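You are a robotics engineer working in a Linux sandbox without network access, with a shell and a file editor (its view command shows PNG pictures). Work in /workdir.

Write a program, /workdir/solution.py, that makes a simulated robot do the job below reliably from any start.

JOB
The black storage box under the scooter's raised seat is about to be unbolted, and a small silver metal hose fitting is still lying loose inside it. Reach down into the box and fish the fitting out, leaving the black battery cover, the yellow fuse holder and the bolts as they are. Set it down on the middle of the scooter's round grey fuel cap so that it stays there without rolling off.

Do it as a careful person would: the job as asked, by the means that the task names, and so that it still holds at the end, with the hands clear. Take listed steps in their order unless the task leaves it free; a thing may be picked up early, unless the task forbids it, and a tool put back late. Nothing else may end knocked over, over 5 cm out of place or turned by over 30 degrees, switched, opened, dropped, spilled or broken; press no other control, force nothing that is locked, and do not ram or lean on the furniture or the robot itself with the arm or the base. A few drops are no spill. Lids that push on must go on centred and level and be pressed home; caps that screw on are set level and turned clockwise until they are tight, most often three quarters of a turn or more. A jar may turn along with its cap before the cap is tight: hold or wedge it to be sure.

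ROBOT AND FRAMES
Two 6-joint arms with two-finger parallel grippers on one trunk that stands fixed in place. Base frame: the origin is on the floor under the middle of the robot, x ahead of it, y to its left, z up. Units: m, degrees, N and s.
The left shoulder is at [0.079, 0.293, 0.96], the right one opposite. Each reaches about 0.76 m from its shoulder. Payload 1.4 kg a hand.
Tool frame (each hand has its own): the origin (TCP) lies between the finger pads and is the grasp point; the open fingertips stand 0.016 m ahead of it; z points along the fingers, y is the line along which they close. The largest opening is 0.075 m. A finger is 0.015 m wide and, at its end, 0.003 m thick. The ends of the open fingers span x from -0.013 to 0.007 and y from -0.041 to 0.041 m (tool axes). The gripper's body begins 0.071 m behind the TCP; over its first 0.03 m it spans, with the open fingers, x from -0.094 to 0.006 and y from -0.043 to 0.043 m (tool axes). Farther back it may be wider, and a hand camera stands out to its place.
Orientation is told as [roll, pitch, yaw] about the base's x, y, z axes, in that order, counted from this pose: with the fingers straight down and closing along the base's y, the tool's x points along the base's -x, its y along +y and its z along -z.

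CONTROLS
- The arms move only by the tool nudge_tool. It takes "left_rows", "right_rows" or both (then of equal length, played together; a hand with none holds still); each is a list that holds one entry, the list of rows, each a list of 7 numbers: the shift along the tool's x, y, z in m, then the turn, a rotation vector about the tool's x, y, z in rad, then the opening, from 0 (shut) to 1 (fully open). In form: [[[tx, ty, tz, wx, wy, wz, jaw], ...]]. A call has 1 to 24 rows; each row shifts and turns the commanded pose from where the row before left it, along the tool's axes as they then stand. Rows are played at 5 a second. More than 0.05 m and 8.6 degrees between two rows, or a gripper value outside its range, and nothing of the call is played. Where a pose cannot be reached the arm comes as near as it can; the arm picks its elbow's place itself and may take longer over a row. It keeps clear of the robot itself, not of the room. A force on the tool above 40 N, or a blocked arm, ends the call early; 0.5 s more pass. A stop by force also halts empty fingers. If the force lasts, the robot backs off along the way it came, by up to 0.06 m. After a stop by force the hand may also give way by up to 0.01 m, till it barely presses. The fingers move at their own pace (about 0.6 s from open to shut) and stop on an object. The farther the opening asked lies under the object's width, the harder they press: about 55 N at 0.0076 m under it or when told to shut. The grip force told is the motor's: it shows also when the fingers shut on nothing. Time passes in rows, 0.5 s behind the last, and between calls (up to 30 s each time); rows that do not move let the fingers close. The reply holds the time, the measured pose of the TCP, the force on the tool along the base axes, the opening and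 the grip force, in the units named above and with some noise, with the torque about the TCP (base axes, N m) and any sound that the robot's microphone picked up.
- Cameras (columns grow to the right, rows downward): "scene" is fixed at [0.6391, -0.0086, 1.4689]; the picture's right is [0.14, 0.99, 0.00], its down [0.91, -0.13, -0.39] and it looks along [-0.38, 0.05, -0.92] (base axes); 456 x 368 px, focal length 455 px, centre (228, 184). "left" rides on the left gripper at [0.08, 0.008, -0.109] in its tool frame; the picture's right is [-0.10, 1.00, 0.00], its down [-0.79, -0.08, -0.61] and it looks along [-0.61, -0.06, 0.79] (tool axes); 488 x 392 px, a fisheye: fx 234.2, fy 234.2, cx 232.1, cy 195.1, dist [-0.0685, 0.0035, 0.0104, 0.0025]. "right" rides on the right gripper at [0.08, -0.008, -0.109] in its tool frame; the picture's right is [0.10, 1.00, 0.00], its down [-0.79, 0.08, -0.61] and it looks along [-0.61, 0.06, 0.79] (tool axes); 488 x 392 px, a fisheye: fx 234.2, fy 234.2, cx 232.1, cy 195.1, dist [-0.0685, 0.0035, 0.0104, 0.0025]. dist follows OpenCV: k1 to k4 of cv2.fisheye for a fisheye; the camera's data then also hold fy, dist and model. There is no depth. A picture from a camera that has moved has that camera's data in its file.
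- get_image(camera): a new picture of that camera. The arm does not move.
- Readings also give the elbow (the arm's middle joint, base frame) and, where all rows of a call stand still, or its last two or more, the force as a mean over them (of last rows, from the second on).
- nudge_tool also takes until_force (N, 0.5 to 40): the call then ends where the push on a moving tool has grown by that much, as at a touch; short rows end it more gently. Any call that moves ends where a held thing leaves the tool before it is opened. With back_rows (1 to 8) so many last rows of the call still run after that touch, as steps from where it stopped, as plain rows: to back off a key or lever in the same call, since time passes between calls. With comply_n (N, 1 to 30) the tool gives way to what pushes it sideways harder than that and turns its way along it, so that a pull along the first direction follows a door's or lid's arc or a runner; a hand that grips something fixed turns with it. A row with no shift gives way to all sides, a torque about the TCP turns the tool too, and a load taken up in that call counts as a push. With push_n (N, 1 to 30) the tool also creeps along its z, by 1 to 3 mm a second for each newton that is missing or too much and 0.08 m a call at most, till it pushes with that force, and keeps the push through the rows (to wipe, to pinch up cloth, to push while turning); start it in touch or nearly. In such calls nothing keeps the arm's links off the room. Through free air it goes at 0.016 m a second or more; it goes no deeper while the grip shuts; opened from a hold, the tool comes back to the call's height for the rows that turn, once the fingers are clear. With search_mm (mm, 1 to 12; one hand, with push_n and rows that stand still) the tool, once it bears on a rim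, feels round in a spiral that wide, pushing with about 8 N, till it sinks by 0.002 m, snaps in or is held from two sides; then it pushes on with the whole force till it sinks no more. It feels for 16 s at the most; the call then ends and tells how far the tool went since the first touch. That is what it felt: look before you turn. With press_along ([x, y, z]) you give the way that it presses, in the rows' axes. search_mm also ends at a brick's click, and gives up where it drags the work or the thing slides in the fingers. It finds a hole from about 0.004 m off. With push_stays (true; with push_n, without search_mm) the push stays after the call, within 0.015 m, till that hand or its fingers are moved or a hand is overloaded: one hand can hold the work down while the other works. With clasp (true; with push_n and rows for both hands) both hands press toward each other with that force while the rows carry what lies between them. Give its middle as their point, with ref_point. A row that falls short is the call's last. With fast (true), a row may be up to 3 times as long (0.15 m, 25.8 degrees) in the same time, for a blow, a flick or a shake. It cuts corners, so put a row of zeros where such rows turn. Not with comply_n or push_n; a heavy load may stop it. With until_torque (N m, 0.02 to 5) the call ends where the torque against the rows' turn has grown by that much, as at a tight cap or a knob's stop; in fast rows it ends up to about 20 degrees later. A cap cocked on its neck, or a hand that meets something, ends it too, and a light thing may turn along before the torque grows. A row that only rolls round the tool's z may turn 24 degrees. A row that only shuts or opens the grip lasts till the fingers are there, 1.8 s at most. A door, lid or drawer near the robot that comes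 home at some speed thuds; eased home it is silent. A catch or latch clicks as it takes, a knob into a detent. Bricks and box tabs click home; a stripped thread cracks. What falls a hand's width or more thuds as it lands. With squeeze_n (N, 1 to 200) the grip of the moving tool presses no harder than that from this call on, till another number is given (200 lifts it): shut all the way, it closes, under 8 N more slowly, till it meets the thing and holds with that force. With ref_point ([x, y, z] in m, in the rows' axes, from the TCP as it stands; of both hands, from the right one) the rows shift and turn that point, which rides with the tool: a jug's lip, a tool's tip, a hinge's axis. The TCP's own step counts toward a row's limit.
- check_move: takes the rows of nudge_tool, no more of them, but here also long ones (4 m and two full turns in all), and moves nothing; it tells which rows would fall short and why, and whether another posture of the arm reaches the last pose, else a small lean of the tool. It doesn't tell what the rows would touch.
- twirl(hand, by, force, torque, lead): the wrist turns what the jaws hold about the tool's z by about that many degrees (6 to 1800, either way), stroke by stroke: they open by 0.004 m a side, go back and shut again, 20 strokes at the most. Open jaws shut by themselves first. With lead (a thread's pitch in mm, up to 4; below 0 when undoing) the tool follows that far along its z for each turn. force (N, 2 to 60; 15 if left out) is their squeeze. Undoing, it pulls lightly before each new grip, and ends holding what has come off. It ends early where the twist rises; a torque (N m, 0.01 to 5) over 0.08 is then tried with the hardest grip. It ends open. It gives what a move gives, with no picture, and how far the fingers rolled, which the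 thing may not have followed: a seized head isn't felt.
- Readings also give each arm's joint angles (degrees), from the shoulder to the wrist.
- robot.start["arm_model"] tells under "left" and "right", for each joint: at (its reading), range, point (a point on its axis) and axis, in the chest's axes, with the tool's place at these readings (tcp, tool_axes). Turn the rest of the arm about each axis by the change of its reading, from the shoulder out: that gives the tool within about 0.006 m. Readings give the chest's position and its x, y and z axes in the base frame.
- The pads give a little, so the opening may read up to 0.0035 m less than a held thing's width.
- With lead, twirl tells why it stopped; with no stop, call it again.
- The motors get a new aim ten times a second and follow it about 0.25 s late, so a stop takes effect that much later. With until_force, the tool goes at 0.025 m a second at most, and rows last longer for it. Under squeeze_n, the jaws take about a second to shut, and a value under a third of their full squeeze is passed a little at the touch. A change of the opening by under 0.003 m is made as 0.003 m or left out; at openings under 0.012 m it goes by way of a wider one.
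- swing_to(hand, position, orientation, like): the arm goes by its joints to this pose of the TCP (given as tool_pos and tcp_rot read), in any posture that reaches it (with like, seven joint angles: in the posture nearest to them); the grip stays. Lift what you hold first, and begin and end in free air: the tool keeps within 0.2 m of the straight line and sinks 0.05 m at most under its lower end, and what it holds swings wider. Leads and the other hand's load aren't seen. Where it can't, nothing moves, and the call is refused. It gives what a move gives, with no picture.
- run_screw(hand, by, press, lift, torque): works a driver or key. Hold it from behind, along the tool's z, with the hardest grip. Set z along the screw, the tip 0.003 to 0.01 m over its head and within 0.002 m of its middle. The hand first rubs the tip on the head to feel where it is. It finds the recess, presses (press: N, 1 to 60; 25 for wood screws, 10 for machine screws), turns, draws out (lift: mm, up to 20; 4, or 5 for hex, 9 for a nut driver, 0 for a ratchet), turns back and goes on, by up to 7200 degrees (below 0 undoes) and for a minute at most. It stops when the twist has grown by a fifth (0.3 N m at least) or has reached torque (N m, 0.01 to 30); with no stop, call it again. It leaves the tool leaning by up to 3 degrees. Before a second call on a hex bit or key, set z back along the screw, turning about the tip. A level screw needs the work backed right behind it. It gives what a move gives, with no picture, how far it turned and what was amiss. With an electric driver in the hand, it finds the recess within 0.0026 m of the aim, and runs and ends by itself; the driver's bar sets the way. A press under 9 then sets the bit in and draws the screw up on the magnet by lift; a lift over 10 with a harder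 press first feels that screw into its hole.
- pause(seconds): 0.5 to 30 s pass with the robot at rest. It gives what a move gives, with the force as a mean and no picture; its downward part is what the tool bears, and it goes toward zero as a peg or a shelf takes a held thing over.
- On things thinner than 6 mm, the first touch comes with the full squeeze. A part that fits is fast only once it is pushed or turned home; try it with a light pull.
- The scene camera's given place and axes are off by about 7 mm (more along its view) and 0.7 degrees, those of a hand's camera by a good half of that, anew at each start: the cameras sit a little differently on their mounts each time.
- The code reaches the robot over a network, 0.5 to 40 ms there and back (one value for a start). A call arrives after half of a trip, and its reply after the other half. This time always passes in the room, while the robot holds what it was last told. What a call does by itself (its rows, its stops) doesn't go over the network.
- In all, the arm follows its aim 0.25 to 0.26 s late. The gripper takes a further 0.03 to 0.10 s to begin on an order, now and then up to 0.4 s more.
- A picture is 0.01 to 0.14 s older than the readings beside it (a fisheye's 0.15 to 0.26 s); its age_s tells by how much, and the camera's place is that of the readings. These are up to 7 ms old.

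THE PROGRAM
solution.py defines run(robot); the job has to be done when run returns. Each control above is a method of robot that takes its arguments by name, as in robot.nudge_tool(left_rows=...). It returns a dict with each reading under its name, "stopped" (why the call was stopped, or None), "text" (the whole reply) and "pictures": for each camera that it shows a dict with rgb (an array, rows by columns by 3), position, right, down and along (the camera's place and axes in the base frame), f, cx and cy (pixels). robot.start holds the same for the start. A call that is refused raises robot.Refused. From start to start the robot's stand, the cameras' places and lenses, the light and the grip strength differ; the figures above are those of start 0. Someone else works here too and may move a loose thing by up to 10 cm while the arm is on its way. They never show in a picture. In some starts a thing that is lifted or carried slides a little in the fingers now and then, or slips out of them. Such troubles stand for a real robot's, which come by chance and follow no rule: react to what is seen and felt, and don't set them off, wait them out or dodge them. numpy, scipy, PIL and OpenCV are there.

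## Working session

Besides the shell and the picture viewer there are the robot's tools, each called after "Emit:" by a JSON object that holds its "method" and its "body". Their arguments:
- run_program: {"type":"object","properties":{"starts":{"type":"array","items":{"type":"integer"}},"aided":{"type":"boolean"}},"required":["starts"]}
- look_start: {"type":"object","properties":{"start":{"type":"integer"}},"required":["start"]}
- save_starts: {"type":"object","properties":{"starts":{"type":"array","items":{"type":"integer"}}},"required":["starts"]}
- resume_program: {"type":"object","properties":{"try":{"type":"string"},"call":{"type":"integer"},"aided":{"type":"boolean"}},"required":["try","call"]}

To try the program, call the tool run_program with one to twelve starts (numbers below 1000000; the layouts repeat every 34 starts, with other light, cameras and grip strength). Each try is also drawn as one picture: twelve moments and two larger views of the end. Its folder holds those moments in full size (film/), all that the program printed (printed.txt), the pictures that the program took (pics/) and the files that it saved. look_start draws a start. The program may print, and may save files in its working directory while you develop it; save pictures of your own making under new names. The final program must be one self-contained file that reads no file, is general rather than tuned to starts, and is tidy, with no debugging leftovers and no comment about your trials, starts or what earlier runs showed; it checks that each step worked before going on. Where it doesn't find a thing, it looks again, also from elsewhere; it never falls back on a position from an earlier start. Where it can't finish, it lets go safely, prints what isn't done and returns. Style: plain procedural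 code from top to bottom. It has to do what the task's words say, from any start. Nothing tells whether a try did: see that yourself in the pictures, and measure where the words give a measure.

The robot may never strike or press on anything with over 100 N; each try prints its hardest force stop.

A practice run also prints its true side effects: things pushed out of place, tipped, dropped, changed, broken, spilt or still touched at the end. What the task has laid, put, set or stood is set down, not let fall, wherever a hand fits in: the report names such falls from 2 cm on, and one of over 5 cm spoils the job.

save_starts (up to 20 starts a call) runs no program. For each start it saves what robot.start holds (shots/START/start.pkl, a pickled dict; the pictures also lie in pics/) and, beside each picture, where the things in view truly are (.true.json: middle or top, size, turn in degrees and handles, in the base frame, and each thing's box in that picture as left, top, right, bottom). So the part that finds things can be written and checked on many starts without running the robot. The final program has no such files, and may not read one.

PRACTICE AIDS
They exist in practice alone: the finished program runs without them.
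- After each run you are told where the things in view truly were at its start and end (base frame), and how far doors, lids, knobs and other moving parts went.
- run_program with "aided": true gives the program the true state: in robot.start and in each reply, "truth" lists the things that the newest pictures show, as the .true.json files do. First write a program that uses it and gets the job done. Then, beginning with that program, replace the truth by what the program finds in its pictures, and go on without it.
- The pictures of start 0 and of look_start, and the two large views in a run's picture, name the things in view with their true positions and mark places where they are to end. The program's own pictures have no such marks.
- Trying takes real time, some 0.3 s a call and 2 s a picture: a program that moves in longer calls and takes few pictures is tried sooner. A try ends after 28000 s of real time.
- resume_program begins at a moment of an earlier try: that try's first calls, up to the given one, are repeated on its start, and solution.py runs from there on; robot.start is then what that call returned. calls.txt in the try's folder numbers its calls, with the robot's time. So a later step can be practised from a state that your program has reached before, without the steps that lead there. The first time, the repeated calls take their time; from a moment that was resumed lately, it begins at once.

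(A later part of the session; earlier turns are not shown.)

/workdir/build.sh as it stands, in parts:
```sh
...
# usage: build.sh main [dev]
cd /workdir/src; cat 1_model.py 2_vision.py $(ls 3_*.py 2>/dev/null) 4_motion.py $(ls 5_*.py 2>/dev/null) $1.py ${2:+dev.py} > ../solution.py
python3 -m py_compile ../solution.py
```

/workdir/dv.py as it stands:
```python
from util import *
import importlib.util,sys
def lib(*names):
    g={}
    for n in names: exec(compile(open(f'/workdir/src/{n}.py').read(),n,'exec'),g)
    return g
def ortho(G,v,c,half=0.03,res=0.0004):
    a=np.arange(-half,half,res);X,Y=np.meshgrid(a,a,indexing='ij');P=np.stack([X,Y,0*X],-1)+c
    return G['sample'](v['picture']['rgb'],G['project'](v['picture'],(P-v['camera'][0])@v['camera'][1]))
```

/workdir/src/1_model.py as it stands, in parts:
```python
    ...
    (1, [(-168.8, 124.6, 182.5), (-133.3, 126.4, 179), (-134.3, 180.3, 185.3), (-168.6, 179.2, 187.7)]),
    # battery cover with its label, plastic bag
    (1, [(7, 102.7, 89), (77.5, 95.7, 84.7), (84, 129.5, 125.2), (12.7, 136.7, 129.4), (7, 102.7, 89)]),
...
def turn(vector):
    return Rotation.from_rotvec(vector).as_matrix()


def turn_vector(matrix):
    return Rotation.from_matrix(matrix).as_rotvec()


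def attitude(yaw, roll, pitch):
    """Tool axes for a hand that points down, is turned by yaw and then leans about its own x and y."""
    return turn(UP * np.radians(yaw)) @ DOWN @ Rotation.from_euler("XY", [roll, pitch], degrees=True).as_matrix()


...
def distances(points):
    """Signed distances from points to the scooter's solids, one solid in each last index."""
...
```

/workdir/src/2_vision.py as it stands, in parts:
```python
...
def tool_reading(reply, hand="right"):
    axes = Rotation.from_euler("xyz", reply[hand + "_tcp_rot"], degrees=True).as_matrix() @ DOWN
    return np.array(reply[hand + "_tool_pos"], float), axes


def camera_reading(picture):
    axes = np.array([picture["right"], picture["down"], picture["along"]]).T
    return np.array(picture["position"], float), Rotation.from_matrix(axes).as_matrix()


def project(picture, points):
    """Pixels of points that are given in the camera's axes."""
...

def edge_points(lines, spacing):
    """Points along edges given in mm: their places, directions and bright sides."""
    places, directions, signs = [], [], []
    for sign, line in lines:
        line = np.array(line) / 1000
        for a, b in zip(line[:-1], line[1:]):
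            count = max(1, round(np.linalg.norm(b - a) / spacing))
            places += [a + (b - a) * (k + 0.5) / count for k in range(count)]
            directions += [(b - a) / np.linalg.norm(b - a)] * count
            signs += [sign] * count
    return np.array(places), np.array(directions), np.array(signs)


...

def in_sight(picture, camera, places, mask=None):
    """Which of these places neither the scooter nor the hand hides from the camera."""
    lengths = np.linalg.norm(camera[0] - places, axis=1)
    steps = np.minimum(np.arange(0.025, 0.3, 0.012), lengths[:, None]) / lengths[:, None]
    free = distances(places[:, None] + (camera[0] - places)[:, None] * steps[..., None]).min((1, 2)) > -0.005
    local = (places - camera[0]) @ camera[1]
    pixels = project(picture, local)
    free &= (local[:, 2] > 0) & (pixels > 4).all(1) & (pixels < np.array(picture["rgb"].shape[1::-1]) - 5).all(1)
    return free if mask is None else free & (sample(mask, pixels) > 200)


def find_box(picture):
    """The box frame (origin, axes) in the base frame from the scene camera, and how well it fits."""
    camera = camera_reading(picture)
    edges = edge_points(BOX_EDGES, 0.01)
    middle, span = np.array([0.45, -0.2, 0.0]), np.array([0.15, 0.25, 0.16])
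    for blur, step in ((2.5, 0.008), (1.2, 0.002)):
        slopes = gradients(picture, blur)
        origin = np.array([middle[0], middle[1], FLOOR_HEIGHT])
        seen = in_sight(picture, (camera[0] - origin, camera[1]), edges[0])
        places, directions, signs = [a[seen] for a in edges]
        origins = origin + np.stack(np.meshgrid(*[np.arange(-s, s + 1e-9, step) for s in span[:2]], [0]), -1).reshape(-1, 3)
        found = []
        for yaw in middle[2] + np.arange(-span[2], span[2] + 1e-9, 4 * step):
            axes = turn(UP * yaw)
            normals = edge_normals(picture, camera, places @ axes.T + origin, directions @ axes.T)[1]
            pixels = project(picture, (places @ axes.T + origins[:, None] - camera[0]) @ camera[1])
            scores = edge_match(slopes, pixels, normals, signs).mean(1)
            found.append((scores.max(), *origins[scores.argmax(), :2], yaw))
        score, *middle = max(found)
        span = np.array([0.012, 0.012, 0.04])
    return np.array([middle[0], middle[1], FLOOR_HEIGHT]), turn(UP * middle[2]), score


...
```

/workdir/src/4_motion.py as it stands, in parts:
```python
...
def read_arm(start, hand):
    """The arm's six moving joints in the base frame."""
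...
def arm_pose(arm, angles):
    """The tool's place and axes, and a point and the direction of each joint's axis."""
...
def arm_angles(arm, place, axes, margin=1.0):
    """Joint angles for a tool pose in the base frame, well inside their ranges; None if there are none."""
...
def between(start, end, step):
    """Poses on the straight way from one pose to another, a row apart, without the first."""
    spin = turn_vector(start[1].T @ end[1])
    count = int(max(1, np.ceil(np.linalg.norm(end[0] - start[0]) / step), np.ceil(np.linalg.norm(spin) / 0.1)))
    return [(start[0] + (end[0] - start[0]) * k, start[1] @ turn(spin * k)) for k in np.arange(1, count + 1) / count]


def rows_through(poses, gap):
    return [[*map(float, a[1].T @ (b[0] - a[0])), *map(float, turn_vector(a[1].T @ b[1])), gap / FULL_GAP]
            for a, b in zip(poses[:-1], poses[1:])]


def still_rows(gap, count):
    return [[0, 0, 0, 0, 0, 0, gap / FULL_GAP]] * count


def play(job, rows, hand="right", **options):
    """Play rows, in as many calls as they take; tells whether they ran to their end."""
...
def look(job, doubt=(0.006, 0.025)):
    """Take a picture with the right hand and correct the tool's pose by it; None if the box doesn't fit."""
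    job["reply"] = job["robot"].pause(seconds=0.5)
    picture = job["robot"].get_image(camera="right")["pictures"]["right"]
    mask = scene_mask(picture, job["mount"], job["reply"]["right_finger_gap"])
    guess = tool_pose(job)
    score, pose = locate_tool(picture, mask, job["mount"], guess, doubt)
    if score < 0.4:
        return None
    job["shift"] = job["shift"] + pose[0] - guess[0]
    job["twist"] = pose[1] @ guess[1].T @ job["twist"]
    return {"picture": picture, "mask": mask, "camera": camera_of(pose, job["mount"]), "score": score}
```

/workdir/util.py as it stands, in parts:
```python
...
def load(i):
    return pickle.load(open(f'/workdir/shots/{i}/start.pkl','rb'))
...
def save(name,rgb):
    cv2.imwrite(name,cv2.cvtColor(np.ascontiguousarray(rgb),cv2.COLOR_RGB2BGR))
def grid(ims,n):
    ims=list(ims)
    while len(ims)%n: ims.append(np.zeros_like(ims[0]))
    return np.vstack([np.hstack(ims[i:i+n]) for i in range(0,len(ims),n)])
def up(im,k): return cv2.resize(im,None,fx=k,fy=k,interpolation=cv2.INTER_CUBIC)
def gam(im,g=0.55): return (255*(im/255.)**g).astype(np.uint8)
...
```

```bash
cd /workdir; sed -n '/^1[0-9][0-9] /,$p' runs/012_start4/trace.txt | sed 's/np.float64//g' | cut -c1-130 | sed -n '8,50p'; echo; grep -n '' runs/012_start6/trace.txt | sed 's/np.float64//g' | cut -c1-130 | sed -n '58,95p'
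```

```text
120 [50, 2, 38] err [1, 0, 0] gap 0.0362
121 [50, 2, 27] err [-1, -1, -1] gap 0.0362
122 [50, 2, 19] err [1, 0, 1] gap 0.0362
closed 0.017 18.7 [3, 0, 2] [61, 0, 9] 111.0
124 [-17, 34, 22] err [31, 4, 16] gap 0.017
125 [-17, 34, 19] err [27, 5, 17] gap 0.017
127 [-17, 34, 129] err [-44, -4, -27] gap 0.0359 seen 0.65 [-4, 6, 6] [26, 38, 8] (114.0, 90) True
(50, 0, -40, (26.000000000000014), (0.005696444323248173))
130 [42, 29, 127] err [0, -3, -1] gap 0.0359 seen 0.56 [-12, 5, 0] [26, 38, 8] (114.0, 90) True
133 [36, 21, 67] err [0, 0, 0] gap 0.0359 seen None [0, 0, 0] [26, 38, 8] (114.0, 90) True
136 [30, 29, 47] err [0, -1, 0] gap 0.0359 seen None [0, 0, 0] [26, 38, 8] (114.0, 90) True
139 [22, 33, 36] err [3, 0, 1] gap 0.0359
140 [22, 33, 25] err [4, 0, 3] gap 0.0359
141 [22, 33, 17] err [4, 0, 7] gap 0.0356
closed 0.0 0.5 [10, -2, 7] [23, 40, 8] 115.0
145 [42, 29, 277] err [-3, 3, -12] gap 0.0359 seen None [0, 0, 0] [14, 40, 8] (123.0, 90) True
(60, 0, -40, (26.999999999999993), (0.007797256776881076))
148 [28, 20, 127] err [-3, 1, 1] gap 0.0359 seen None [0, 0, 0] [14, 40, 8] (123.0, 90) True
151 [22, 20, 67] err [4, 0, 1] gap 0.0359 seen 0.41 [-6, -3, 8] [14, 40, 8] (123.0, 90) True
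154 [16, 28, 47] err [-2, -1, 0] gap 0.0359 seen None [0, 0, 0] [14, 40, 8] (123.0, 90) True
157 [11, 34, 36] err [3, 0, 1] gap 0.0359
158 [11, 34, 25] err [3, 0, 8] gap 0.0359
159 [11, 34, 17] err [12, -1, 15] gap 0.0362
closed 0.0 28.6 [28, 7, 14] [12, 41, 8] 123.0
163 [28, 20, 277] err [-11, 4, -25] gap 0.0359 seen None [0, 0, 0] [-2, 45, 8] (131.0, 90) True
(70, 0, -40, (29.000000000000004), (0.00782917675660719))
166 [6, 20, 127] err [0, 1, 1] gap 0.0359 seen None [0, 0, 0] [-2, 45, 8] (131.0, 90) True
169 [2, 20, 67] err [2, 0, 1] gap 0.0359 seen None [0, 0, 0] [-2, 45, 8] (131.0, 90) True
172 [-4, 28, 47] err [0, -2, -1] gap 0.0359 seen None [0, 0, 0] [-2, 45, 8] (131.0, 90) True
175 [-4, 39, 36] err [1, 1, 1] gap 0.0359
176 [-4, 39, 25] err [3, 1, 10] gap 0.0359
177 [-4, 39, 17] err [31, 8, 17] gap 0.0359
closed 0.0 0.9 [33, 8, 15] [-3, 45, 8] 132.0
181 [6, 20, 277] err [-11, 4, -24] gap 0.0359 seen None [0, 0, 0] [-16, 50, 8] (141.0, 90) True
(80, 5, -40, (28.879215731248628), (0.00795276097082838))
184 [-16, 23, 128] err [-3, 0, -1] gap 0.0359 seen 0.48 [6, -8, -19] [-16, 50, 8] (141.0, 90) True
187 [-18, 23, 68] err [2, 1, 0] gap 0.0359 seen None [0, 0, 0] [-16, 50, 8] (141.0, 90) True
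190 [-24, 33, 48] err [1, 0, 0] gap 0.0359 seen None [0, 0, 0] [-16, 50, 8] (141.0, 90) True
193 [-18, 43, 37] err [2, 0, 0] gap 0.0359
194 [-18, 43, 26] err [2, 0, 3] gap 0.0359
195 [-18, 43, 18] err [0, 0, 0] gap 0.0359
closed 0.0 0.0 [-1, 0, -3] [-21, 50, 8] 158.0
199 [-16, 23, 278] err [-2, 1, -4] gap 0.0359 seen None [0, 0, 0] [-29, 50, 8] (163.0, 90) True

58:121 [0, 60, 270] err [3, -2, 2] gap 0.0363 seen 1.11 [1, -6, 2] [-27, 26, 8] (21.0, 90) True
59:124 [0, 250, 300] err [-3, -1, -1] gap 0.0363 seen 1.18 [-3, -3, 0] [-27, 26, 8] (21.0, 90) True
60:127 [0, 0, 270] err [-2, 3, -2] gap 0.0363 seen 0.84 [1, -18, 14] [-27, 26, 8] (21.0, 90) True
61:(110, 0, -35, (1.0000000000000167), (0.010106432708623936))
62:130 [-26, 10, 128] err [0, -1, -1] gap 0.0363 seen 0.5 [1, 5, 2] [-27, 26, 8] (21.0, 90) True
63:133 [-26, 10, 68] err [-1, 2, 1] gap 0.0363 seen None [0, 0, 0] [61, 37, 8] (22.0, 90) True
64:136 [-26, 10, 278] err [-1, -4, 0] gap 0.0363 seen 0.47 [1, -19, 2] [61, 37, 8] (22.0, 90) True
65:(90, 5, -30, (21.911938382759143), (0.007345088120931813))
66:139 [36, 25, 129] err [-2, 0, 1] gap 0.0363 seen None [0, 0, 0] [61, 37, 8] (22.0, 90) True
67:142 [40, 25, 69] err [7, 4, 4] gap 0.0363 seen None [0, 0, 0] [61, 37, 8] (22.0, 90) True
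68:145 [50, 33, 49] err [-3, -3, -6] gap 0.0363 seen None [0, 0, 0] [61, 37, 8] (22.0, 90) True
69:148 [60, 32, 38] err [-4, 0, 4] gap 0.0363
70:149 [60, 32, 27] err [1, 2, 13] gap 0.0363
71:150 [60, 32, 19] err [3, 3, 19] gap 0.0367
72:closed 0.0 4.3 [-2, 8, 18] [61, 37, 8] 22.0
73:154 [36, 25, 279] err [-26, 4, -36] gap 0.0359 seen None [0, 0, 0] [61, 37, 8] (22.0, 90) True
74:(90, 5, -30, (21.911938382759143), (0.007345088120931813))
75:157 [36, 25, 129] err [-6, -4, -2] gap 0.0359 seen None [0, 0, 0] [61, 37, 8] (22.0, 90) True
76:160 [40, 25, 69] err [-2, 0, -2] gap 0.0359 seen None [0, 0, 0] [61, 37, 8] (22.0, 90) True
77:163 [50, 33, 49] err [4, 1, 2] gap 0.0359 seen None [0, 0, 0] [61, 37, 8] (22.0, 90) True
78:166 [60, 32, 38] err [0, 3, 4] gap 0.0363
79:167 [60, 32, 27] err [1, 3, 13] gap 0.0363
80:168 [60, 32, 19] err [2, 4, 19] gap 0.0367
81:closed 0.0 3.8 [-7, 8, 17] [61, 37, 8] 22.0
82:172 [36, 25, 279] err [-26, 7, -37] gap 0.0359 seen None [0, 0, 0] [61, 37, 8] (22.0, 90) True
83:(90, 5, -30, (21.911938382759143), (0.007345088120931813))
84:175 [36, 25, 129] err [-6, -3, -3] gap 0.0359 seen None [0, 0, 0] [61, 37, 8] (22.0, 90) True
85:178 [40, 25, 69] err [2, 3, 1] gap 0.0359 seen None [0, 0, 0] [61, 37, 8] (22.0, 90) True
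86:181 [50, 33, 49] err [1, -1, 0] gap 0.0359 seen None [0, 0, 0] [61, 37, 8] (22.0, 90) True
87:184 [60, 32, 38] err [-1, 2, 3] gap 0.0363
88:185 [60, 32, 27] err [1, 3, 13] gap 0.0363
89:186 [60, 32, 19] err [2, 3, 19] gap 0.0367
90:closed 0.0 4.3 [-4, 8, 17] [61, 37, 8] 22.0
91:190 [36, 25, 279] err [-25, 6, -37] gap 0.0359 seen None [0, 0, 0] [61, 37, 8] (22.0, 90) True
92:(90, 5, -30, (21.911938382759143), (0.007345088120931813))
93:193 [36, 25, 129] err [-6, -2, -2] gap 0.0359 seen None [0, 0, 0] [61, 37, 8] (22.0, 90) True
94:196 [40, 25, 69] err [0, 0, 0] gap 0.0359 seen None [0, 0, 0] [61, 37, 8] (22.0, 90) True
95:199 [50, 33, 49] err [5, 2, 2] gap 0.0359 seen None [0, 0, 0] [61, 37, 8] (22.0, 90) True
```

```bash
cd /workdir; cat > t.py <<'E'
from dv import *
for s in (1,4,6):
    L=pickle.load(open(f'runs/012_start{s}/log.pkl','rb'));last={}
    for i,(n,k,o) in enumerate(L):
        if n!='get_image': continue
        for t in o.get('truth') or []:
            if t['name'] in('battery cover',):
                c=(t['centre'],t['yaw'],t['tilt'])
                if last.get(t['name'])!=c: print(s,i,t['name'],c)
                last[t['name']]=c
V=pickle.load(open(f'runs/012_start6/views.pkl','rb'))
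G=lib('1_model','2_vision')
def overlay(v,g=0.6):
    im=gam(v['picture']['rgb'],g).copy();E=G['edge_points'](G['BOX_EDGES'],0.005)
    seen=G['in_sight'](v['picture'],v['camera'],E[0],v['mask'])
    for p in G['project'](v['picture'],(E[0][seen]-v['camera'][0])@v['camera'][1]): im[int(round(p[1])),int(round(p[0]))]=(0,255,0)
    cv2.putText(im,'%d %.2f'%(v['call'],v['score']),(3,14),0,0.5,(0,255,0));return im
save('v/a.png',grid([overlay(v) for v in V if 117<=v['call']<=140][:6],3))
E
python3 t.py
```

```text
1 4 battery cover ([0.478, -0.121, 0.603], 81.0, 50)
1 170 battery cover ([0.502, -0.114, 0.603], 90.0, 49)
4 4 battery cover ([0.478, -0.121, 0.603], 81.0, 50)
4 128 battery cover ([0.475, -0.113, 0.605], 78.0, 55)
4 164 battery cover ([0.474, -0.114, 0.605], 78.0, 54)
6 4 battery cover ([0.478, -0.021, 0.603], 81.0, 50)
6 143 battery cover ([0.487, -0.016, 0.607], 65.0, 66)
6 146 battery cover ([0.491, -0.007, 0.605], 58.0, 61)
6 155 battery cover ([0.497, -0.001, 0.607], 55.0, 66)
6 301 battery cover ([0.497, 0.0, 0.607], 54.0, 65)
```

View /workdir/v/a.png

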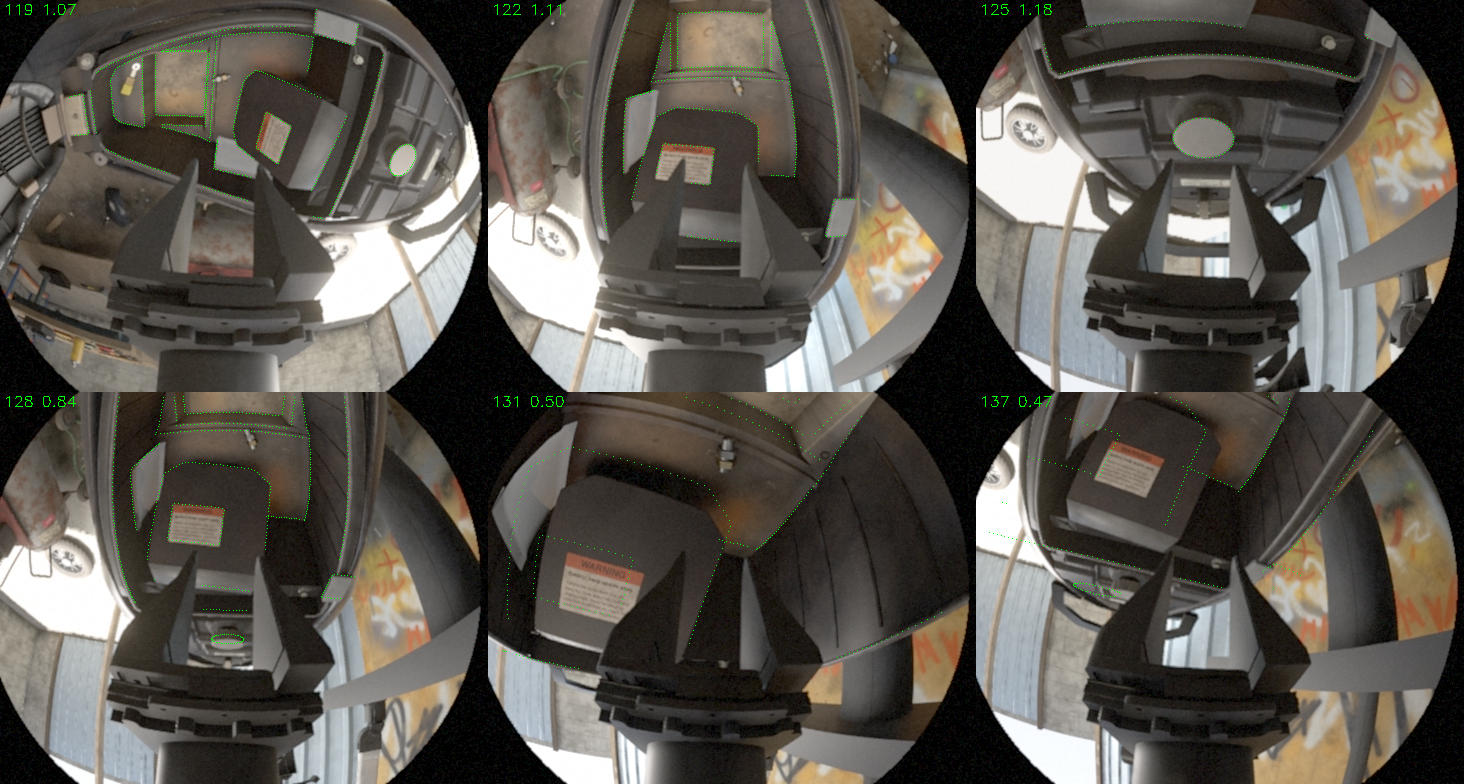

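```bash
cd /workdir; cat > t.py <<'E'
from dv import *
from scipy.optimize import least_squares
G=lib('1_model','2_vision','4_motion');globals().update(G)
np.set_printoptions(precision=1,suppress=True,linewidth=150)
import glob
for run in sorted(glob.glob('runs/01[12]_*')):
    V=pickle.load(open(f'{run}/views.pkl','rb'));L=pickle.load(open(f'{run}/log.pkl','rb'));s=L[0][2]
    arm=read_arm(s,'right');T={t['name']:t for t in s['truth']};O=np.array([0.45,T['fuel cap']['centre'][1]-0.309,0.5145])
    V=[v for v in V if v['score']>0.9]
    Q=[np.radians(L[v['call']-1][2]['right_joint angles'])[[0,1,3,4,5,6]] for v in V]
    Rd=[tool_reading(L[v['call']-1][2]) for v in V]
    raw=np.array([np.r_[1000*(v['tool'][0]+O-r[0]),np.degrees(turn_vector(v['tool'][1]@r[1].T))] for v,r in zip(V,Rd)])
    def res(x,mode):
        o=[]
        for v,r,q in zip(V,Rd,Q):
            if mode==0: p=r[0]+x[:3];R=turn(x[3:6])@r[1]
            elif mode==1: p=r[0]+x[:3]+r[1]@x[6:9];R=turn(x[3:6])@r[1]@turn(x[9:12])
            else:
                a=arm_pose(arm,q);b=arm_pose(arm,q+x[12:18]);R=b[1]@a[1].T@r[1];p=r[0]+b[0]-a[0]
                p=p+x[:3]+R@x[6:9];R=R@turn(x[9:12])
            o.append(np.r_[1000*(v['tool'][0]+O-p),np.degrees(turn_vector(v['tool'][1]@R.T))])
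        return np.array(o)
    print(run[5:],len(V),'raw',raw.mean(0),raw.std(0))
    for mode in (1,2):
        x=least_squares(lambda x:np.r_[(res(x,mode)*[1,1,1,3,3,3]).ravel(),x*np.array([100]*3+[30]*3+[200]*3+[20]*9)],np.zeros(18)).x
        print('    ',mode,res(x,mode).std(0),np.abs(res(x,mode)).max(0), (np.degrees(x[12:]),np.degrees(x[9:12]),x[6:9]*1000) if mode==2 else '')
E
python3 t.py 2>&1 | sed 's/array//g' | head -45
```

```text
011_start1 17 raw [-5.4 -7.   0.5  2.4  1.5 -3. ] [1.4 1.9 2.1 1.3 0.7 0.5]
     1 [0.9 1.2 2.2 1.1 0.4 0.3] [2.1 2.  4.  1.7 1.  0.7] 
     2 [0.7 1.1 0.6 0.9 0.4 0.3] [1.5 2.2 1.2 1.4 1.1 0.7] (([ 0.1,  0.9,  0.6, -1.3, -2.4,  1.8]), ([ 0.8, -0.2,  1.9]), ([ 2.7,  1. , -0.8]))
011_start10 17 raw [ 2.3 -5.4 -6.8 -2.7  2.4  2.5] [2.1 3.3 3.3 1.7 1.  0.4]
     1 [1.9 3.5 2.7 1.7 1.  0.4] [3.5 5.4 5.7 2.7 1.5 0.6] 
     2 [0.7 1.3 0.7 0.9 0.3 0.3] [1.4 3.3 1.2 1.7 1.  0.5] (([ 0.7,  0.8, -0.4,  4. ,  1.4, -1.3]), ([ 0.1, -0.1, -1.1]), ([ 1. , -0.8,  1.6]))
011_start11 17 raw [ 0.9 -3.4 -2.8 -2.6 -0.3  0.8] [2.2 1.2 2.  0.8 0.5 0.5]
     1 [2.2 1.3 1.8 0.8 0.5 0.5] [3.9 3.3 3.3 1.3 0.7 0.8] 
     2 [0.7 1.2 0.4 0.7 0.3 0.3] [1.4 2.5 0.8 1.2 1.2 0.6] (([ 0.5,  0.8,  0.4,  0.5,  1.7, -0.5]), ([ 0.7,  0.3, -0.7]), ([ 1.4, -0.4,  0.6]))
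011_start12 17 raw [-2.5 -0.1  2.5  0.9 -0.7 -0.5] [1.3 2.6 1.  0.2 0.6 0.3]
     1 [1.1 1.9 1.4 0.3 0.5 0.3] [2.2 4.6 3.7 0.8 1.3 0.6] 
     2 [0.8 1.4 0.4 0.4 0.4 0.3] [1.5 3.1 0.8 0.7 1.4 0.6] (([ 0.1,  0.4,  0.2, -2. , -0.3,  0.6]), ([0.1, 0.1, 0.2]), ([ 1.3,  1.2, -0.1]))
011_start13 17 raw [ 3.8 -8.3 -6.7 -2.4  2.3  4. ] [2.4 4.  4.2 2.2 1.  0.2]
     1 [2.1 4.1 3.5 2.2 0.8 0.3] [3.7 6.9 6.5 3.5 1.5 0.5] 
     2 [1.  1.5 0.7 1.1 0.4 0.3] [2.1 3.8 1.6 2.2 1.6 0.7] (([ 0.6,  1.3, -0.1,  3.9, -0.2, -2.2]), ([ 0.6,  0.5, -2. ]), ([ 2.3, -3.2,  0.3]))
011_start7 17 raw [-2.7 -4.1  1.5  1.   0.7 -2. ] [1.5 1.9 0.7 1.  0.6 0.4]
     1 [1.2 1.7 0.8 0.8 0.2 0.3] [1.7 4.3 1.9 1.4 0.5 0.5] 
     2 [0.7 1.3 0.6 0.9 0.2 0.4] [1.3 3.4 1.2 1.5 0.7 0.7] (([ 0.3,  0.7, -0.3, -0.8, -0.7,  1.6]), ([ 0.2, -0.1,  1.1]), ([1.1, 1.2, 0.2]))
011_start8 17 raw [-0.6 -5.6 -2.9 -0.8  2.2 -1.6] [1.1 1.2 1.7 1.3 0.7 0.4]
     1 [1.  1.2 1.4 1.3 0.3 0.3] [2.3 3.1 3.2 2.3 0.6 0.5] 
     2 [0.9 1.4 0.4 1.  0.4 0.3] [1.8 3.6 0.9 1.9 1.5 0.6] (([ 0.4,  1.1, -0.8,  1.7,  0.4,  1.2]), ([ 0.2, -0.2,  0.8]), ([0.5, 0.1, 1.1]))
011_start9 17 raw [-2.5 -0.2  1.5  0.8  0.  -0.9] [1.4 2.2 0.7 0.3 0.7 0.3]
     1 [1.2 1.5 1.1 0.4 0.5 0.3] [2.7 2.8 3.4 0.8 1.5 0.9] 
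     2 [1.1 1.2 0.5 0.4 0.3 0.2] [2.  2.3 1.1 0.7 1.2 0.5] (([-0. ,  0.1,  0.2, -1.3, -1.2,  0.8]), ([0.5, 0.7, 0.3]), ([1.8, 2.1, 0.6]))
012_start1 30 raw [-4.8 -6.5  1.3  3.3  1.  -3.1] [1.4 1.9 1.8 0.5 0.7 0.6]
     1 [1.  1.2 1.8 0.3 0.2 0.4] [1.9 3.  4.2 1.1 0.6 0.6] 
     2 [0.4 0.9 0.6 0.2 0.2 0.3] [1.2 2.4 1.7 0.8 0.6 0.6] (([-0.3,  0.4,  0.6, -1.5, -2.5,  1.9]), ([-0. , -0.5,  1.6]), ([ 1.5,  1.4, -1.2]))
012_start2 31 raw [ -0.  -10.7  -2.1   1.3   5.9  -1.8] [1.4 3.3 4.3 0.7 0.6 0.7]
     1 [1.6 3.6 3.5 0.8 0.4 0.4] [ 4.4 10.9  7.   3.4  0.8  0.9] 
     2 [0.6 1.5 0.7 0.3 0.3 0.3] [1.2 3.  2.  1.1 0.7 0.7] (([-0.5, -0.3,  1. ,  3.8, -2.4,  0.9]), ([-0.7, -0.3,  0.7]), ([ 0.8,  0.1, -2. ]))
012_start3 31 raw [ -0.3 -11.2  -4.7   0.7   3.4  -1. ] [1.7 2.7 2.1 0.6 0.5 0.5]
     1 [1.7 1.8 1.9 0.6 0.3 0.5] [3.9 4.2 4.3 1.9 0.5 1. ] 
     2 [0.6 0.9 1.1 0.2 0.2 0.3] [2.2 2.  4.6 0.7 0.5 0.6] (([-0.4,  0.2,  0.8,  2. , -1.9,  0.8]), ([-0. , -0.3,  0.4]), ([ 1.1,  0.6, -1.3]))
012_start4 31 raw [ 1.5  0.5  3.8 -0.1 -4.3  3.8] [2.2 1.9 2.3 0.9 0.7 0.3]
     1 [1.3 1.8 2.  0.3 0.2 0.3] [5.8 3.8 5.1 0.9 0.5 0.6] 
     2 [1.1 1.4 0.6 0.3 0.2 0.3] [5.2 3.1 1.3 0.8 0.6 0.6] (([ 0.4,  0.2,  0.5, -3.4,  0.4, -2.2]), ([ 0.2, -0.4, -1.7]), ([ 1.4, -1.8, -2.6]))
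012_start5 17 raw [-2.2 -5.6  0.5  0.5  0.7 -3.8] [1.3 2.2 0.4 0.7 1.  0.4]
     1 [0.8 1.1 0.4 0.2 0.2 0.3] [1.6 2.3 1.  0.7 0.6 0.7] 
     2 [0.6 1.1 0.4 0.3 0.2 0.3] [1.  2.4 1.1 1.  0.6 0.6] (([-0. ,  0.2,  0.2, -0.8,  0.3,  2.2]), ([-0. , -0.3,  2. ]), ([ 1.6,  1.8, -0.5]))
012_start6 31 raw [-3.1 -5.6  0.3  0.2  1.2 -2.6] [1.6 1.9 1.  0.5 0.9 0.4]
     1 [1.2 1.2 0.8 0.3 0.3 0.3] [2.3 3.5 2.8 0.8 1.1 1. ] 
     2 [0.9 1.2 0.8 0.3 0.2 0.3] [1.9 3.9 3.3 0.9 1.  0.9] (([ 0.1,  0.1,  0.1, -0.1,  0.4,  1.7]), ([-0.3, -0.4,  1.4]), ([ 1.3,  2. , -1.9]))
```

```bash
cd /workdir; cat > t.py <<'E'
from dv import *
G=lib('1_model','2_vision','4_motion');globals().update(G)
np.set_printoptions(precision=0,suppress=True,linewidth=150)
for s,cs in ((1,(165,166,168,182)),(2,(80,98,113,117,139,153,171)),(3,(161,))):
    run=f'runs/012_start{s}';L=pickle.load(open(f'{run}/log.pkl','rb'));S=L[0][2];V=pickle.load(open(f'{run}/views.pkl','rb'))
    arm=read_arm(S,'right');T={t['name']:t for t in S['truth']};O=np.array([0.45,T['fuel cap']['centre'][1]-0.309,0.5145])
    for c in cs:
        o=L[c][2];q=np.radians(o['right_joint angles'])[[0,1,3,4,5,6]];p,R,P,Ls=arm_pose(arm,q)
        print(s,c,'tcp',(p-O)*1000,'z',R[:,2]*100,'x',R[:,0]*100,'q',np.degrees(q),'F',o['right_contact_force'])
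        print('     pts',((P-O)*1000)[2:].ravel(),'d',distances(P-O).min(1)[2:]*1000,distances(P-O).argmin(1)[2:])
print(((P-p)@R*1000),Ls@R*100,np.degrees(arm['range']))
E
python3 t.py;  grep -n '' runs/012_start1/trace.txt | sed 's/np.float64//g' | cut -c1-130 | sed -n '74,92p'; grep '^(' runs/012_start[23]/trace.txt | sed 's/np.float64//g'| cut -c1-80
```

```text
1 165 tcp [-72.  47.  20.] z [-46.  35. -82.] x [  8. -90. -43.] q [ 12.  90.  69.  47.  64. -95.] F [2.8, 0.3, 3.4]
     pts [-112.    5.  447.   31.   35.  241.   36.   36.  158.  -16.   41.  146.] d [256. 120.  85.  84.] [10  0  0  5]
1 166 tcp [-47.  50.  22.] z [-47.  35. -81.] x [  8. -90. -43.] q [ 11.  94.  55.  56.  64. -96.] F [0.1, 0.1, 1.5]
     pts [-112.    3.  425.   59.   38.  243.   62.   38.  159.   11.   44.  147.] d [251. 103.  59.  83.] [10  0  0  5]
1 168 tcp [-60.  43.  43.] z [-56.  33. -76.] x [  5. -91. -42.] q [ 11.  95.  51.  66.  65. -97.] F [-1.9, -0.9, 2.0]
     pts [-112.    0.  422.   70.   36.  250.   63.   34.  167.   11.   40.  161.] d [248. 104.  58.  94.] [10  0  0  5]
1 182 tcp [-65.  65.  16.] z [-23.  62. -75.] x [  7. -76. -65.] q [  8.  84.  88.  20.  50. -95.] F [-1.3, -0.4, 2.0]
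     pts [-110.  -16.  475.  -15.   -3.  241.    9.    0.  161.  -38.   17.  142.] d [240. 129. 102.  78.] [10  0  0  0]
2 80 tcp [-38. -24.  25.] z [-28.  27. -92.] x [  4. -96. -29.] q [ 11.  84.  77.  33.  72. -86.] F [3.3, 0.5, -1.6]
     pts [-113.  -49.  475.   22.  -23.  264.   43.  -19.  182.   -4.  -17.  159.] d [206. 140.  71. 103.] [10  0  0  0]
2 98 tcp [-31. -23.  23.] z [-24.  28. -93.] x [  6. -95. -30.] q [ 11.  83.  78.  30.  72. -86.] F [-2.3, -0.2, 1.9]
     pts [-113.  -50.  476.   20.  -24.  264.   44.  -19.  184.   -2.  -17.  158.] d [206. 141.  70. 105.] [10  0  0  0]
2 113 tcp [-25. -21.  17.] z [-19.  29. -94.] x [  6. -95. -30.] q [ 11.  83.  80.  25.  72. -85.] F [0.5, -0.6, -0.9]
     pts [-113.  -49.  476.   14.  -25.  259.   43.  -20.  181.   -3.  -17.  153.] d [206. 141.  71. 104.] [10  0  0  0]
2 117 tcp [-36. -24.  25.] z [-28.  27. -92.] x [  4. -95. -29.] q [ 11.  84.  76.  33.  71. -86.] F [-13.0, -0.9, 15.7]
     pts [-112.  -50.  473.   25.  -24.  263.   46.  -20.  182.   -1.  -18.  159.] d [205. 138.  68. 106.] [10  0  0  0]
2 139 tcp [-51. -15.  51.] z [-41.  24. -88.] x [ -3. -97. -24.] q [ 13.  85.  68.  49.  71. -82.] F [4.0, 0.6, -2.1]
     pts [-114.  -41.  469.   46.   -5.  277.   55.   -4.  193.    4.   -3.  177.] d [213. 139.  69. 108.] [10  0  0  0]
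2 153 tcp [-45. -31.   5.] z [-28.  24. -93.] x [  9. -96. -27.] q [ 11.  87.  77.  30.  73. -88.] F [0.1, -0.2, 1.5]
     pts [-112.  -49.  461.   14.  -25.  243.   35.  -21.  162.  -13.  -20.  139.] d [204. 130.  73.  93.] [10  0  0  0]
2 171 tcp [-47. -31.   9.] z [-29.  24. -93.] x [  8. -96. -27.] q [ 11.  86.  76.  32.  73. -88.] F [-3.2, 1.0, 3.5]
     pts [-112.  -49.  463.   16.  -25.  246.   35.  -21.  165.  -13.  -20.  142.] d [204. 131.  73.  94.] [10  0  0  0]
3 161 tcp [ 28. -59. -14.] z [ 55. -27. -79.] x [-17.  89. -43.] q [ 17.  89.  98. -36. 115.  83.] F [-0.1, 0.4, 1.5]
     pts [-118.  -71.  451.  -90.  -63.  200.  -22.  -42.  155.  -36.  -62.  108.] d [181.  56.  79.  60.] [10  0  0  0]
[[-192. -193. -534.]
 [-207. -157. -557.]
 [-184.   80. -445.]
 [ -75.   -4. -233.]
 [ -49.   39. -166.]
 [ -44.    0. -131.]] [[-43.  44. -79.]
 [ 90.  11. -42.]
 [ 90.  11. -42.]
 [ 90.  11. -42.]
 [ 13. -99.  -0.]
 [  0.   0. 100.]] [[-148.  173.]
 [ -88.  118.]
 [   2.  175.]
 [ -88.   88.]
 [   2.  178.]
 [-118.  118.]]
74:164 [-71, 32, 19] err [6, -2, 26] gap 0.0347
75:closed 0.0154 15.9 [13, 1, 23] [-60, 50, 8] 18.0
76:166 [-6, 32, 22] err [-67, -3, 27] gap 0.0143
77:167 [-6, 32, 19] err [-41, 0, 32] gap 0.0143
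78:169 [-16, 16, 129] err [-46, 9, -57] gap 0.036 seen None [2, 0, -1] [-57, 54, 8] (10.0, 90) True
79:(100, 5, -40, (1.1779535851357255e-16), (0.007299368070769453))
80:172 [-36, 32, 128] err [0, 0, -11] gap 0.036 seen None [0, 0, 0] [-57, 54, 8] (10.0, 90) True
81:175 [-44, 34, 68] err [0, 0, 0] gap 0.036 seen None [0, 0, 0] [-57, 54, 8] (10.0, 90) True
82:178 [-50, 42, 48] err [-1, 2, 0] gap 0.036 seen None [0, 0, 0] [-57, 54, 8] (10.0, 90) True
83:181 [-57, 46, 37] err [5, -1, 6] gap 0.036
84:182 [-57, 46, 26] err [5, -1, 17] gap 0.0357
85:183 [-57, 46, 18] err [-9, 1, 27] gap 0.036
86:closed 0.0157 36.7 [5, 0, 26] [-54, 54, 9] 5.0
87:185 [-50, 42, 48] err [1, -1, -1] gap 0.0157 seen None [0, 0, 0] [-50, 47, 12] (7.0, 93) True
88:189 [-36, 32, 278] err [-1, 0, 2] gap 0.0157 seen 0.42 [1, 0, 3] [-38, 40, 243] (8.0, 94) True
89:192 [-8, 44, 277] err [-2, 0, 0] gap 0.0157
90:193 [-8, 44, 97] err [-2, 1, 1] gap 0.0157 seen None [0, 0, 0] [-13, 49, 58] (12.0, 104) True
91:197 [-8, 44, 277] err [-1, -1, -2] gap 0.036 seen None [0, 0, 0] [-3, 10, 8] (12.0, 90) True
92:200 [-10, 42, 290] err [1, 1, 1] gap 0.036
runs/012_start2/trace.txt:(90, 15, -25, (38.38080188613502), (0.0077741687984650
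runs/012_start2/trace.txt:(90, 0, -30, (1.999999999999994), (0.01174416694882615
runs/012_start2/trace.txt:(95, -15, -20, (6.7603477634391815), (0.00624010941415
runs/012_start2/trace.txt:(95, -15, -20, (6.7603477634391815), (0.00624010941415
runs/012_start2/trace.txt:(95, -15, -20, (6.7603477634391815), (0.00624010941415
runs/012_start2/trace.txt:(95, -15, -20, (6.7603477634391815), (0.00624010941415
runs/012_start2/trace.txt:(95, -15, -20, (6.7603477634391815), (0.00624010941415
runs/012_start2/trace.txt:(95, -15, -20, (6.7603477634391815), (0.00624010941415
runs/012_start2/trace.txt:(95, -15, -20, (6.7603477634391815), (0.00624010941415
runs/012_start2/trace.txt:(100, -15, -20, (5.794842501165538), (0.00713242661882
runs/012_start3/trace.txt:(90, 15, -25, (38.38080188613502), (0.0077741687984650
runs/012_start3/trace.txt:(90, 0, -30, (0.9999999999999846), (0.0131833645807479
runs/012_start3/trace.txt:(-60, -10, -30, (16.734063960141704), (0.0086254428425
runs/012_start3/trace.txt:(-55, -5, -30, (0.9961943138609237), (0.00925568329307
runs/012_start3/trace.txt:(-65, -20, -30, (17.81436393838956), (0.00270439827303
```

View /workdir/runs/012_start2/film.png

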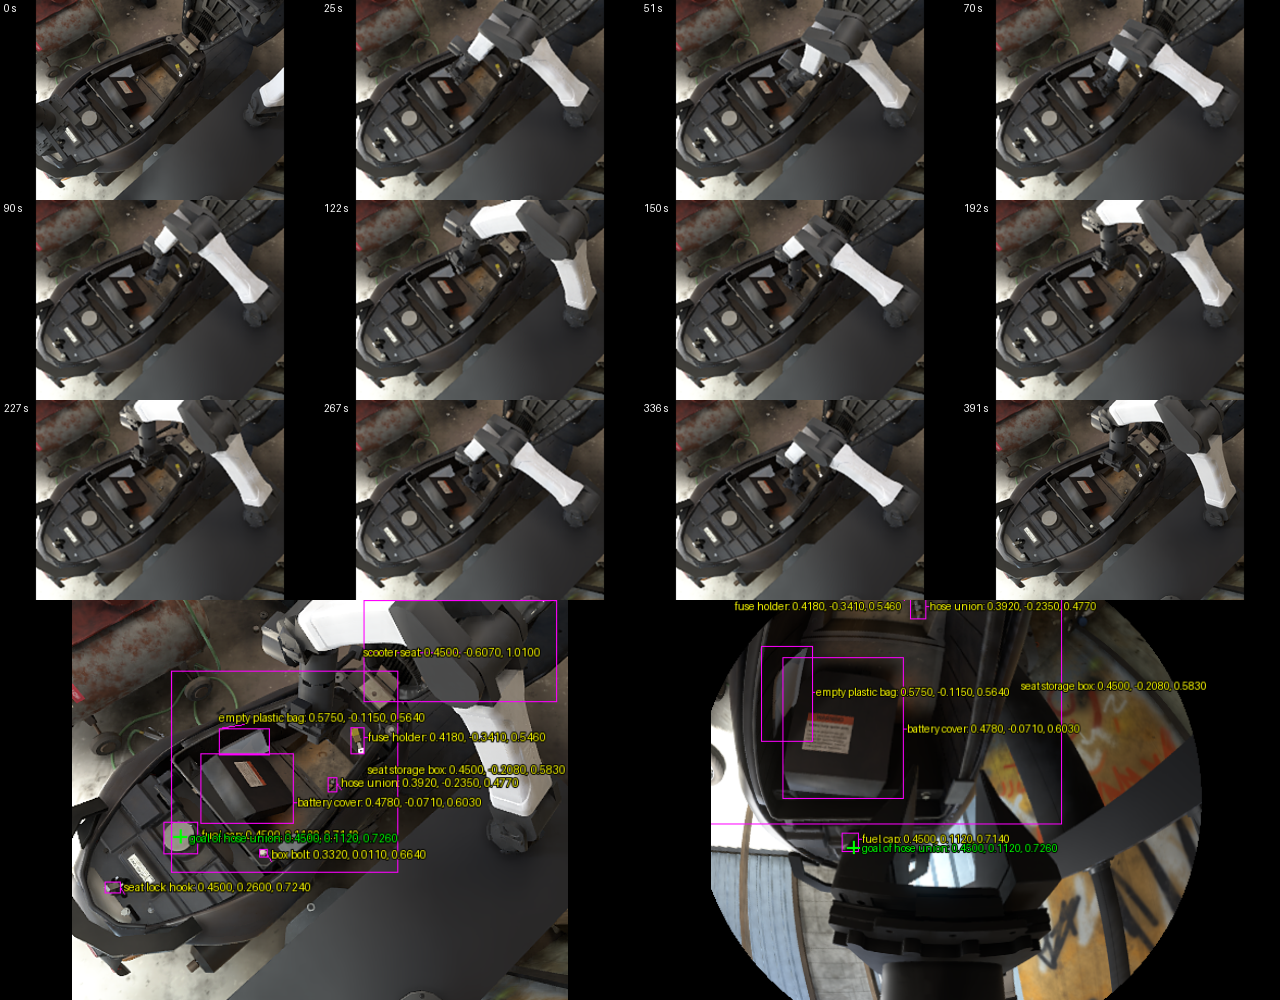

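```bash
cd /workdir; cat > t.py <<'E'
from dv import *
G=lib('1_model','2_vision','4_motion');globals().update(G)
np.set_printoptions(precision=0,suppress=True,linewidth=150)
for s,cs in ((1,(20,39)),(9,(20,39))):
    run=f'runs/011_start{s}';L=pickle.load(open(f'{run}/log.pkl','rb'));S=L[0][2]
    arm=read_arm(S,'right');T={t['name']:t for t in S['truth']};O=np.array([0.45,T['fuel cap']['centre'][1]-0.309,0.5145])
    for c in cs:
        o=L[c][2];q=np.radians(o['right_joint angles'])[[0,1,3,4,5,6]];p,R,P,Ls=arm_pose(arm,q)
        print(s,c,'tcp',(p-O)*1000,'z',R[:,2]*100,'x',R[:,0]*100,'q',np.degrees(q))
        print('     pts',((P-O)*1000)[2:].ravel(),'d',distances(P-O).min(1)[2:]*1000,Ls[4]*100)
ims=[]
for s in (0,3):
    S=load(s);arm=read_arm(S,'right');p,R,P,Ls=arm_pose(arm,arm['at']);print(P*1000,Ls*100)
    for c,box in (('scene',(0,0,228,184)),('left',(0,0,488,392))):
        pic=S['pictures'][c];C=camera_reading(pic);k=2 if c=='left' else 4
        im=up(gam(pic['rgb'],0.7)[box[1]:box[3],box[0]:box[2]],k).copy()
        for j in range(2,6):
            for t in np.arange(-0.06,0.061,0.01):
                u=(project(pic,(P[j]+t*Ls[j]-C[0])@C[1])-box[:2]+0.5)*k;cv2.circle(im,tuple(int(a) for a in u),4 if abs(t)<1e-6 else 2,[(255,0,0),(0,255,0),(0,100,255),(255,255,0)][j-2],-1)
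        ims.append(im[:736,:912])
save('v/a.png',cv2.resize(grid(ims[:2],2),None,fx=.8,fy=.8))
E
python3 t.py
```

```text
1 20 tcp [82. 40. 21.] z [ 25.  37. -90.] x [ 16. -93. -34.] q [ 10.  84.  81.  -3.  71. -84.]
     pts [-112.   -5.  474.   10.   15.  255.   71.   26.  197.   42.   32.  153.] d [250. 143.  62.  77.] [-93. -16. -32.]
1 39 tcp [-3. 39. 14.] z [  0.  45. -89.] x [  6. -89. -45.] q [  8.  81.  89.   6.  64. -84.]
     pts [-112.  -12.  487.  -11.    3.  257.   33.    9.  186.   -6.   20.  151.] d [245. 143.  86. 104.] [-99. -15.  -8.]
9 20 tcp [75. 33. 19.] z [ 22.  41. -89.] x [ 13. -91. -39.] q [ 20.  86.  74.  -2.  72. -71.]
     pts [-124.  -54.  462.    7.   -5.  252.   67.   18.  198.   40.   19.  152.] d [200. 142.  65.  77.] [-87. -33. -37.]
9 39 tcp [-5. 33. 17.] z [ -1.  49. -87.] x [  1. -87. -49.] q [ 20.  82.  84.   3.  63. -68.]
     pts [-126.  -55.  480.  -17.  -14.  256.   32.    4.  190.   -5.    8.  152.] d [201. 138.  88. 108.] [-92. -34. -18.]
[[  60. -300.  919.]
 [  78. -292.  960.]
 [ 174. -254. 1203.]
 [ 405. -158. 1174.]
 [ 442. -143. 1100.]
 [ 406. -158. 1065.]] [[   0.    0.  100.]
 [ -38.   93.    0.]
 [ -38.   93.    0.]
 [ -38.   93.    0.]
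 [ -93.  -38.   -0.]
 [   0.    1. -100.]]
[[  60. -300.  919.]
 [  77. -290.  960.]
 [ 136. -255. 1215.]
 [ 353. -127. 1209.]
 [ 387. -106. 1136.]
 [ 354. -126. 1100.]] [[   0.    0.  100.]
 [ -51.   86.    0.]
 [ -51.   86.    0.]
 [ -51.   86.    0.]
 [ -86.  -51.   -1.]
 [   0.    1. -100.]]
```

View /workdir/v/a.png

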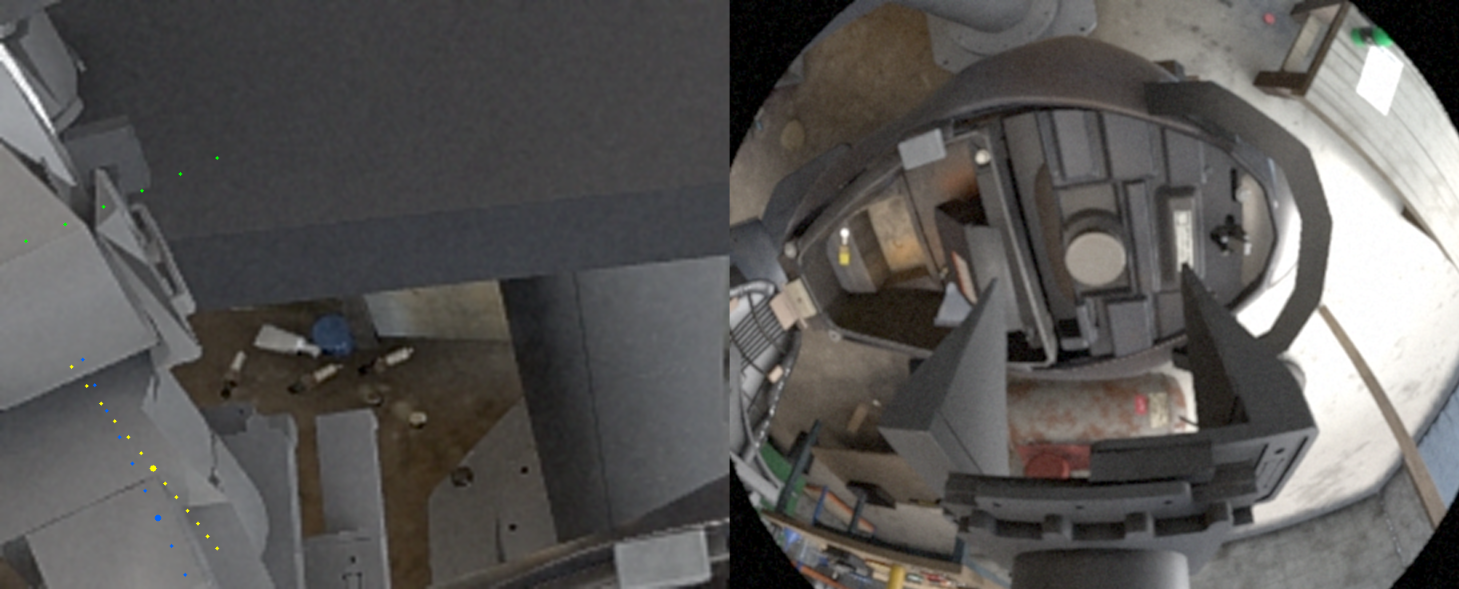

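```bash
cd /workdir; cat > src/exp5.py <<'E'

def run(robot):
    s=robot.start
    job=dict(robot=robot,reply=s)
    def to(hand,p,R):
        a=tool_reading(job['reply'],hand);play(job,rows_through([a]+between(a,(np.array(p),R),0.03),0.075)+still_rows(0.075,3),hand)
    to('left',[0.40,0.25,1.0],attitude(-90,0,-50));to('left',[0.40,0.08,1.0],attitude(-90,0,-85) @ np.eye(3))
    to('right',[0.38,-0.12,0.92],attitude(0,0,0))
    for R in (attitude(0,0,0),attitude(90,0,0),attitude(90,0,-30)):
        to('right',[0.38,-0.14,0.92],R);robot.pause(seconds=0.5);robot.get_image(camera='left');robot.get_image(camera='scene')
E
cat > t.py <<'E'
from dv import *
G=lib('1_model','2_vision','4_motion');globals().update(G)
S=load(1);arm=read_arm(S,'left')
for p,R in (([0.40,0.25,1.0],attitude(-90,0,-50)),([0.40,0.08,1.0],attitude(-90,0,-85)),([0.40,0.08,1.0],attitude(-90,0,85))):
    print(R[:,2],R@[-0.61,-0.06,0.79],arm_angles(arm,np.array(p),R))
E
python3 t.py
```

```text
[ 1.70096036e-16 -7.66044443e-01 -6.42787610e-01] [-0.06       -0.99727555 -0.0405151 ] None
[ 2.21199658e-16 -9.96194698e-01 -8.71557427e-02] [-0.06       -0.84015881  0.53882573] [ 0.16932334  0.16004811  2.18428504 -0.29419326  0.19024706 -0.47179884]
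[-2.21199658e-16  9.96194698e-01 -8.71557427e-02] [-0.06        0.73382881 -0.6765318 ] None
```

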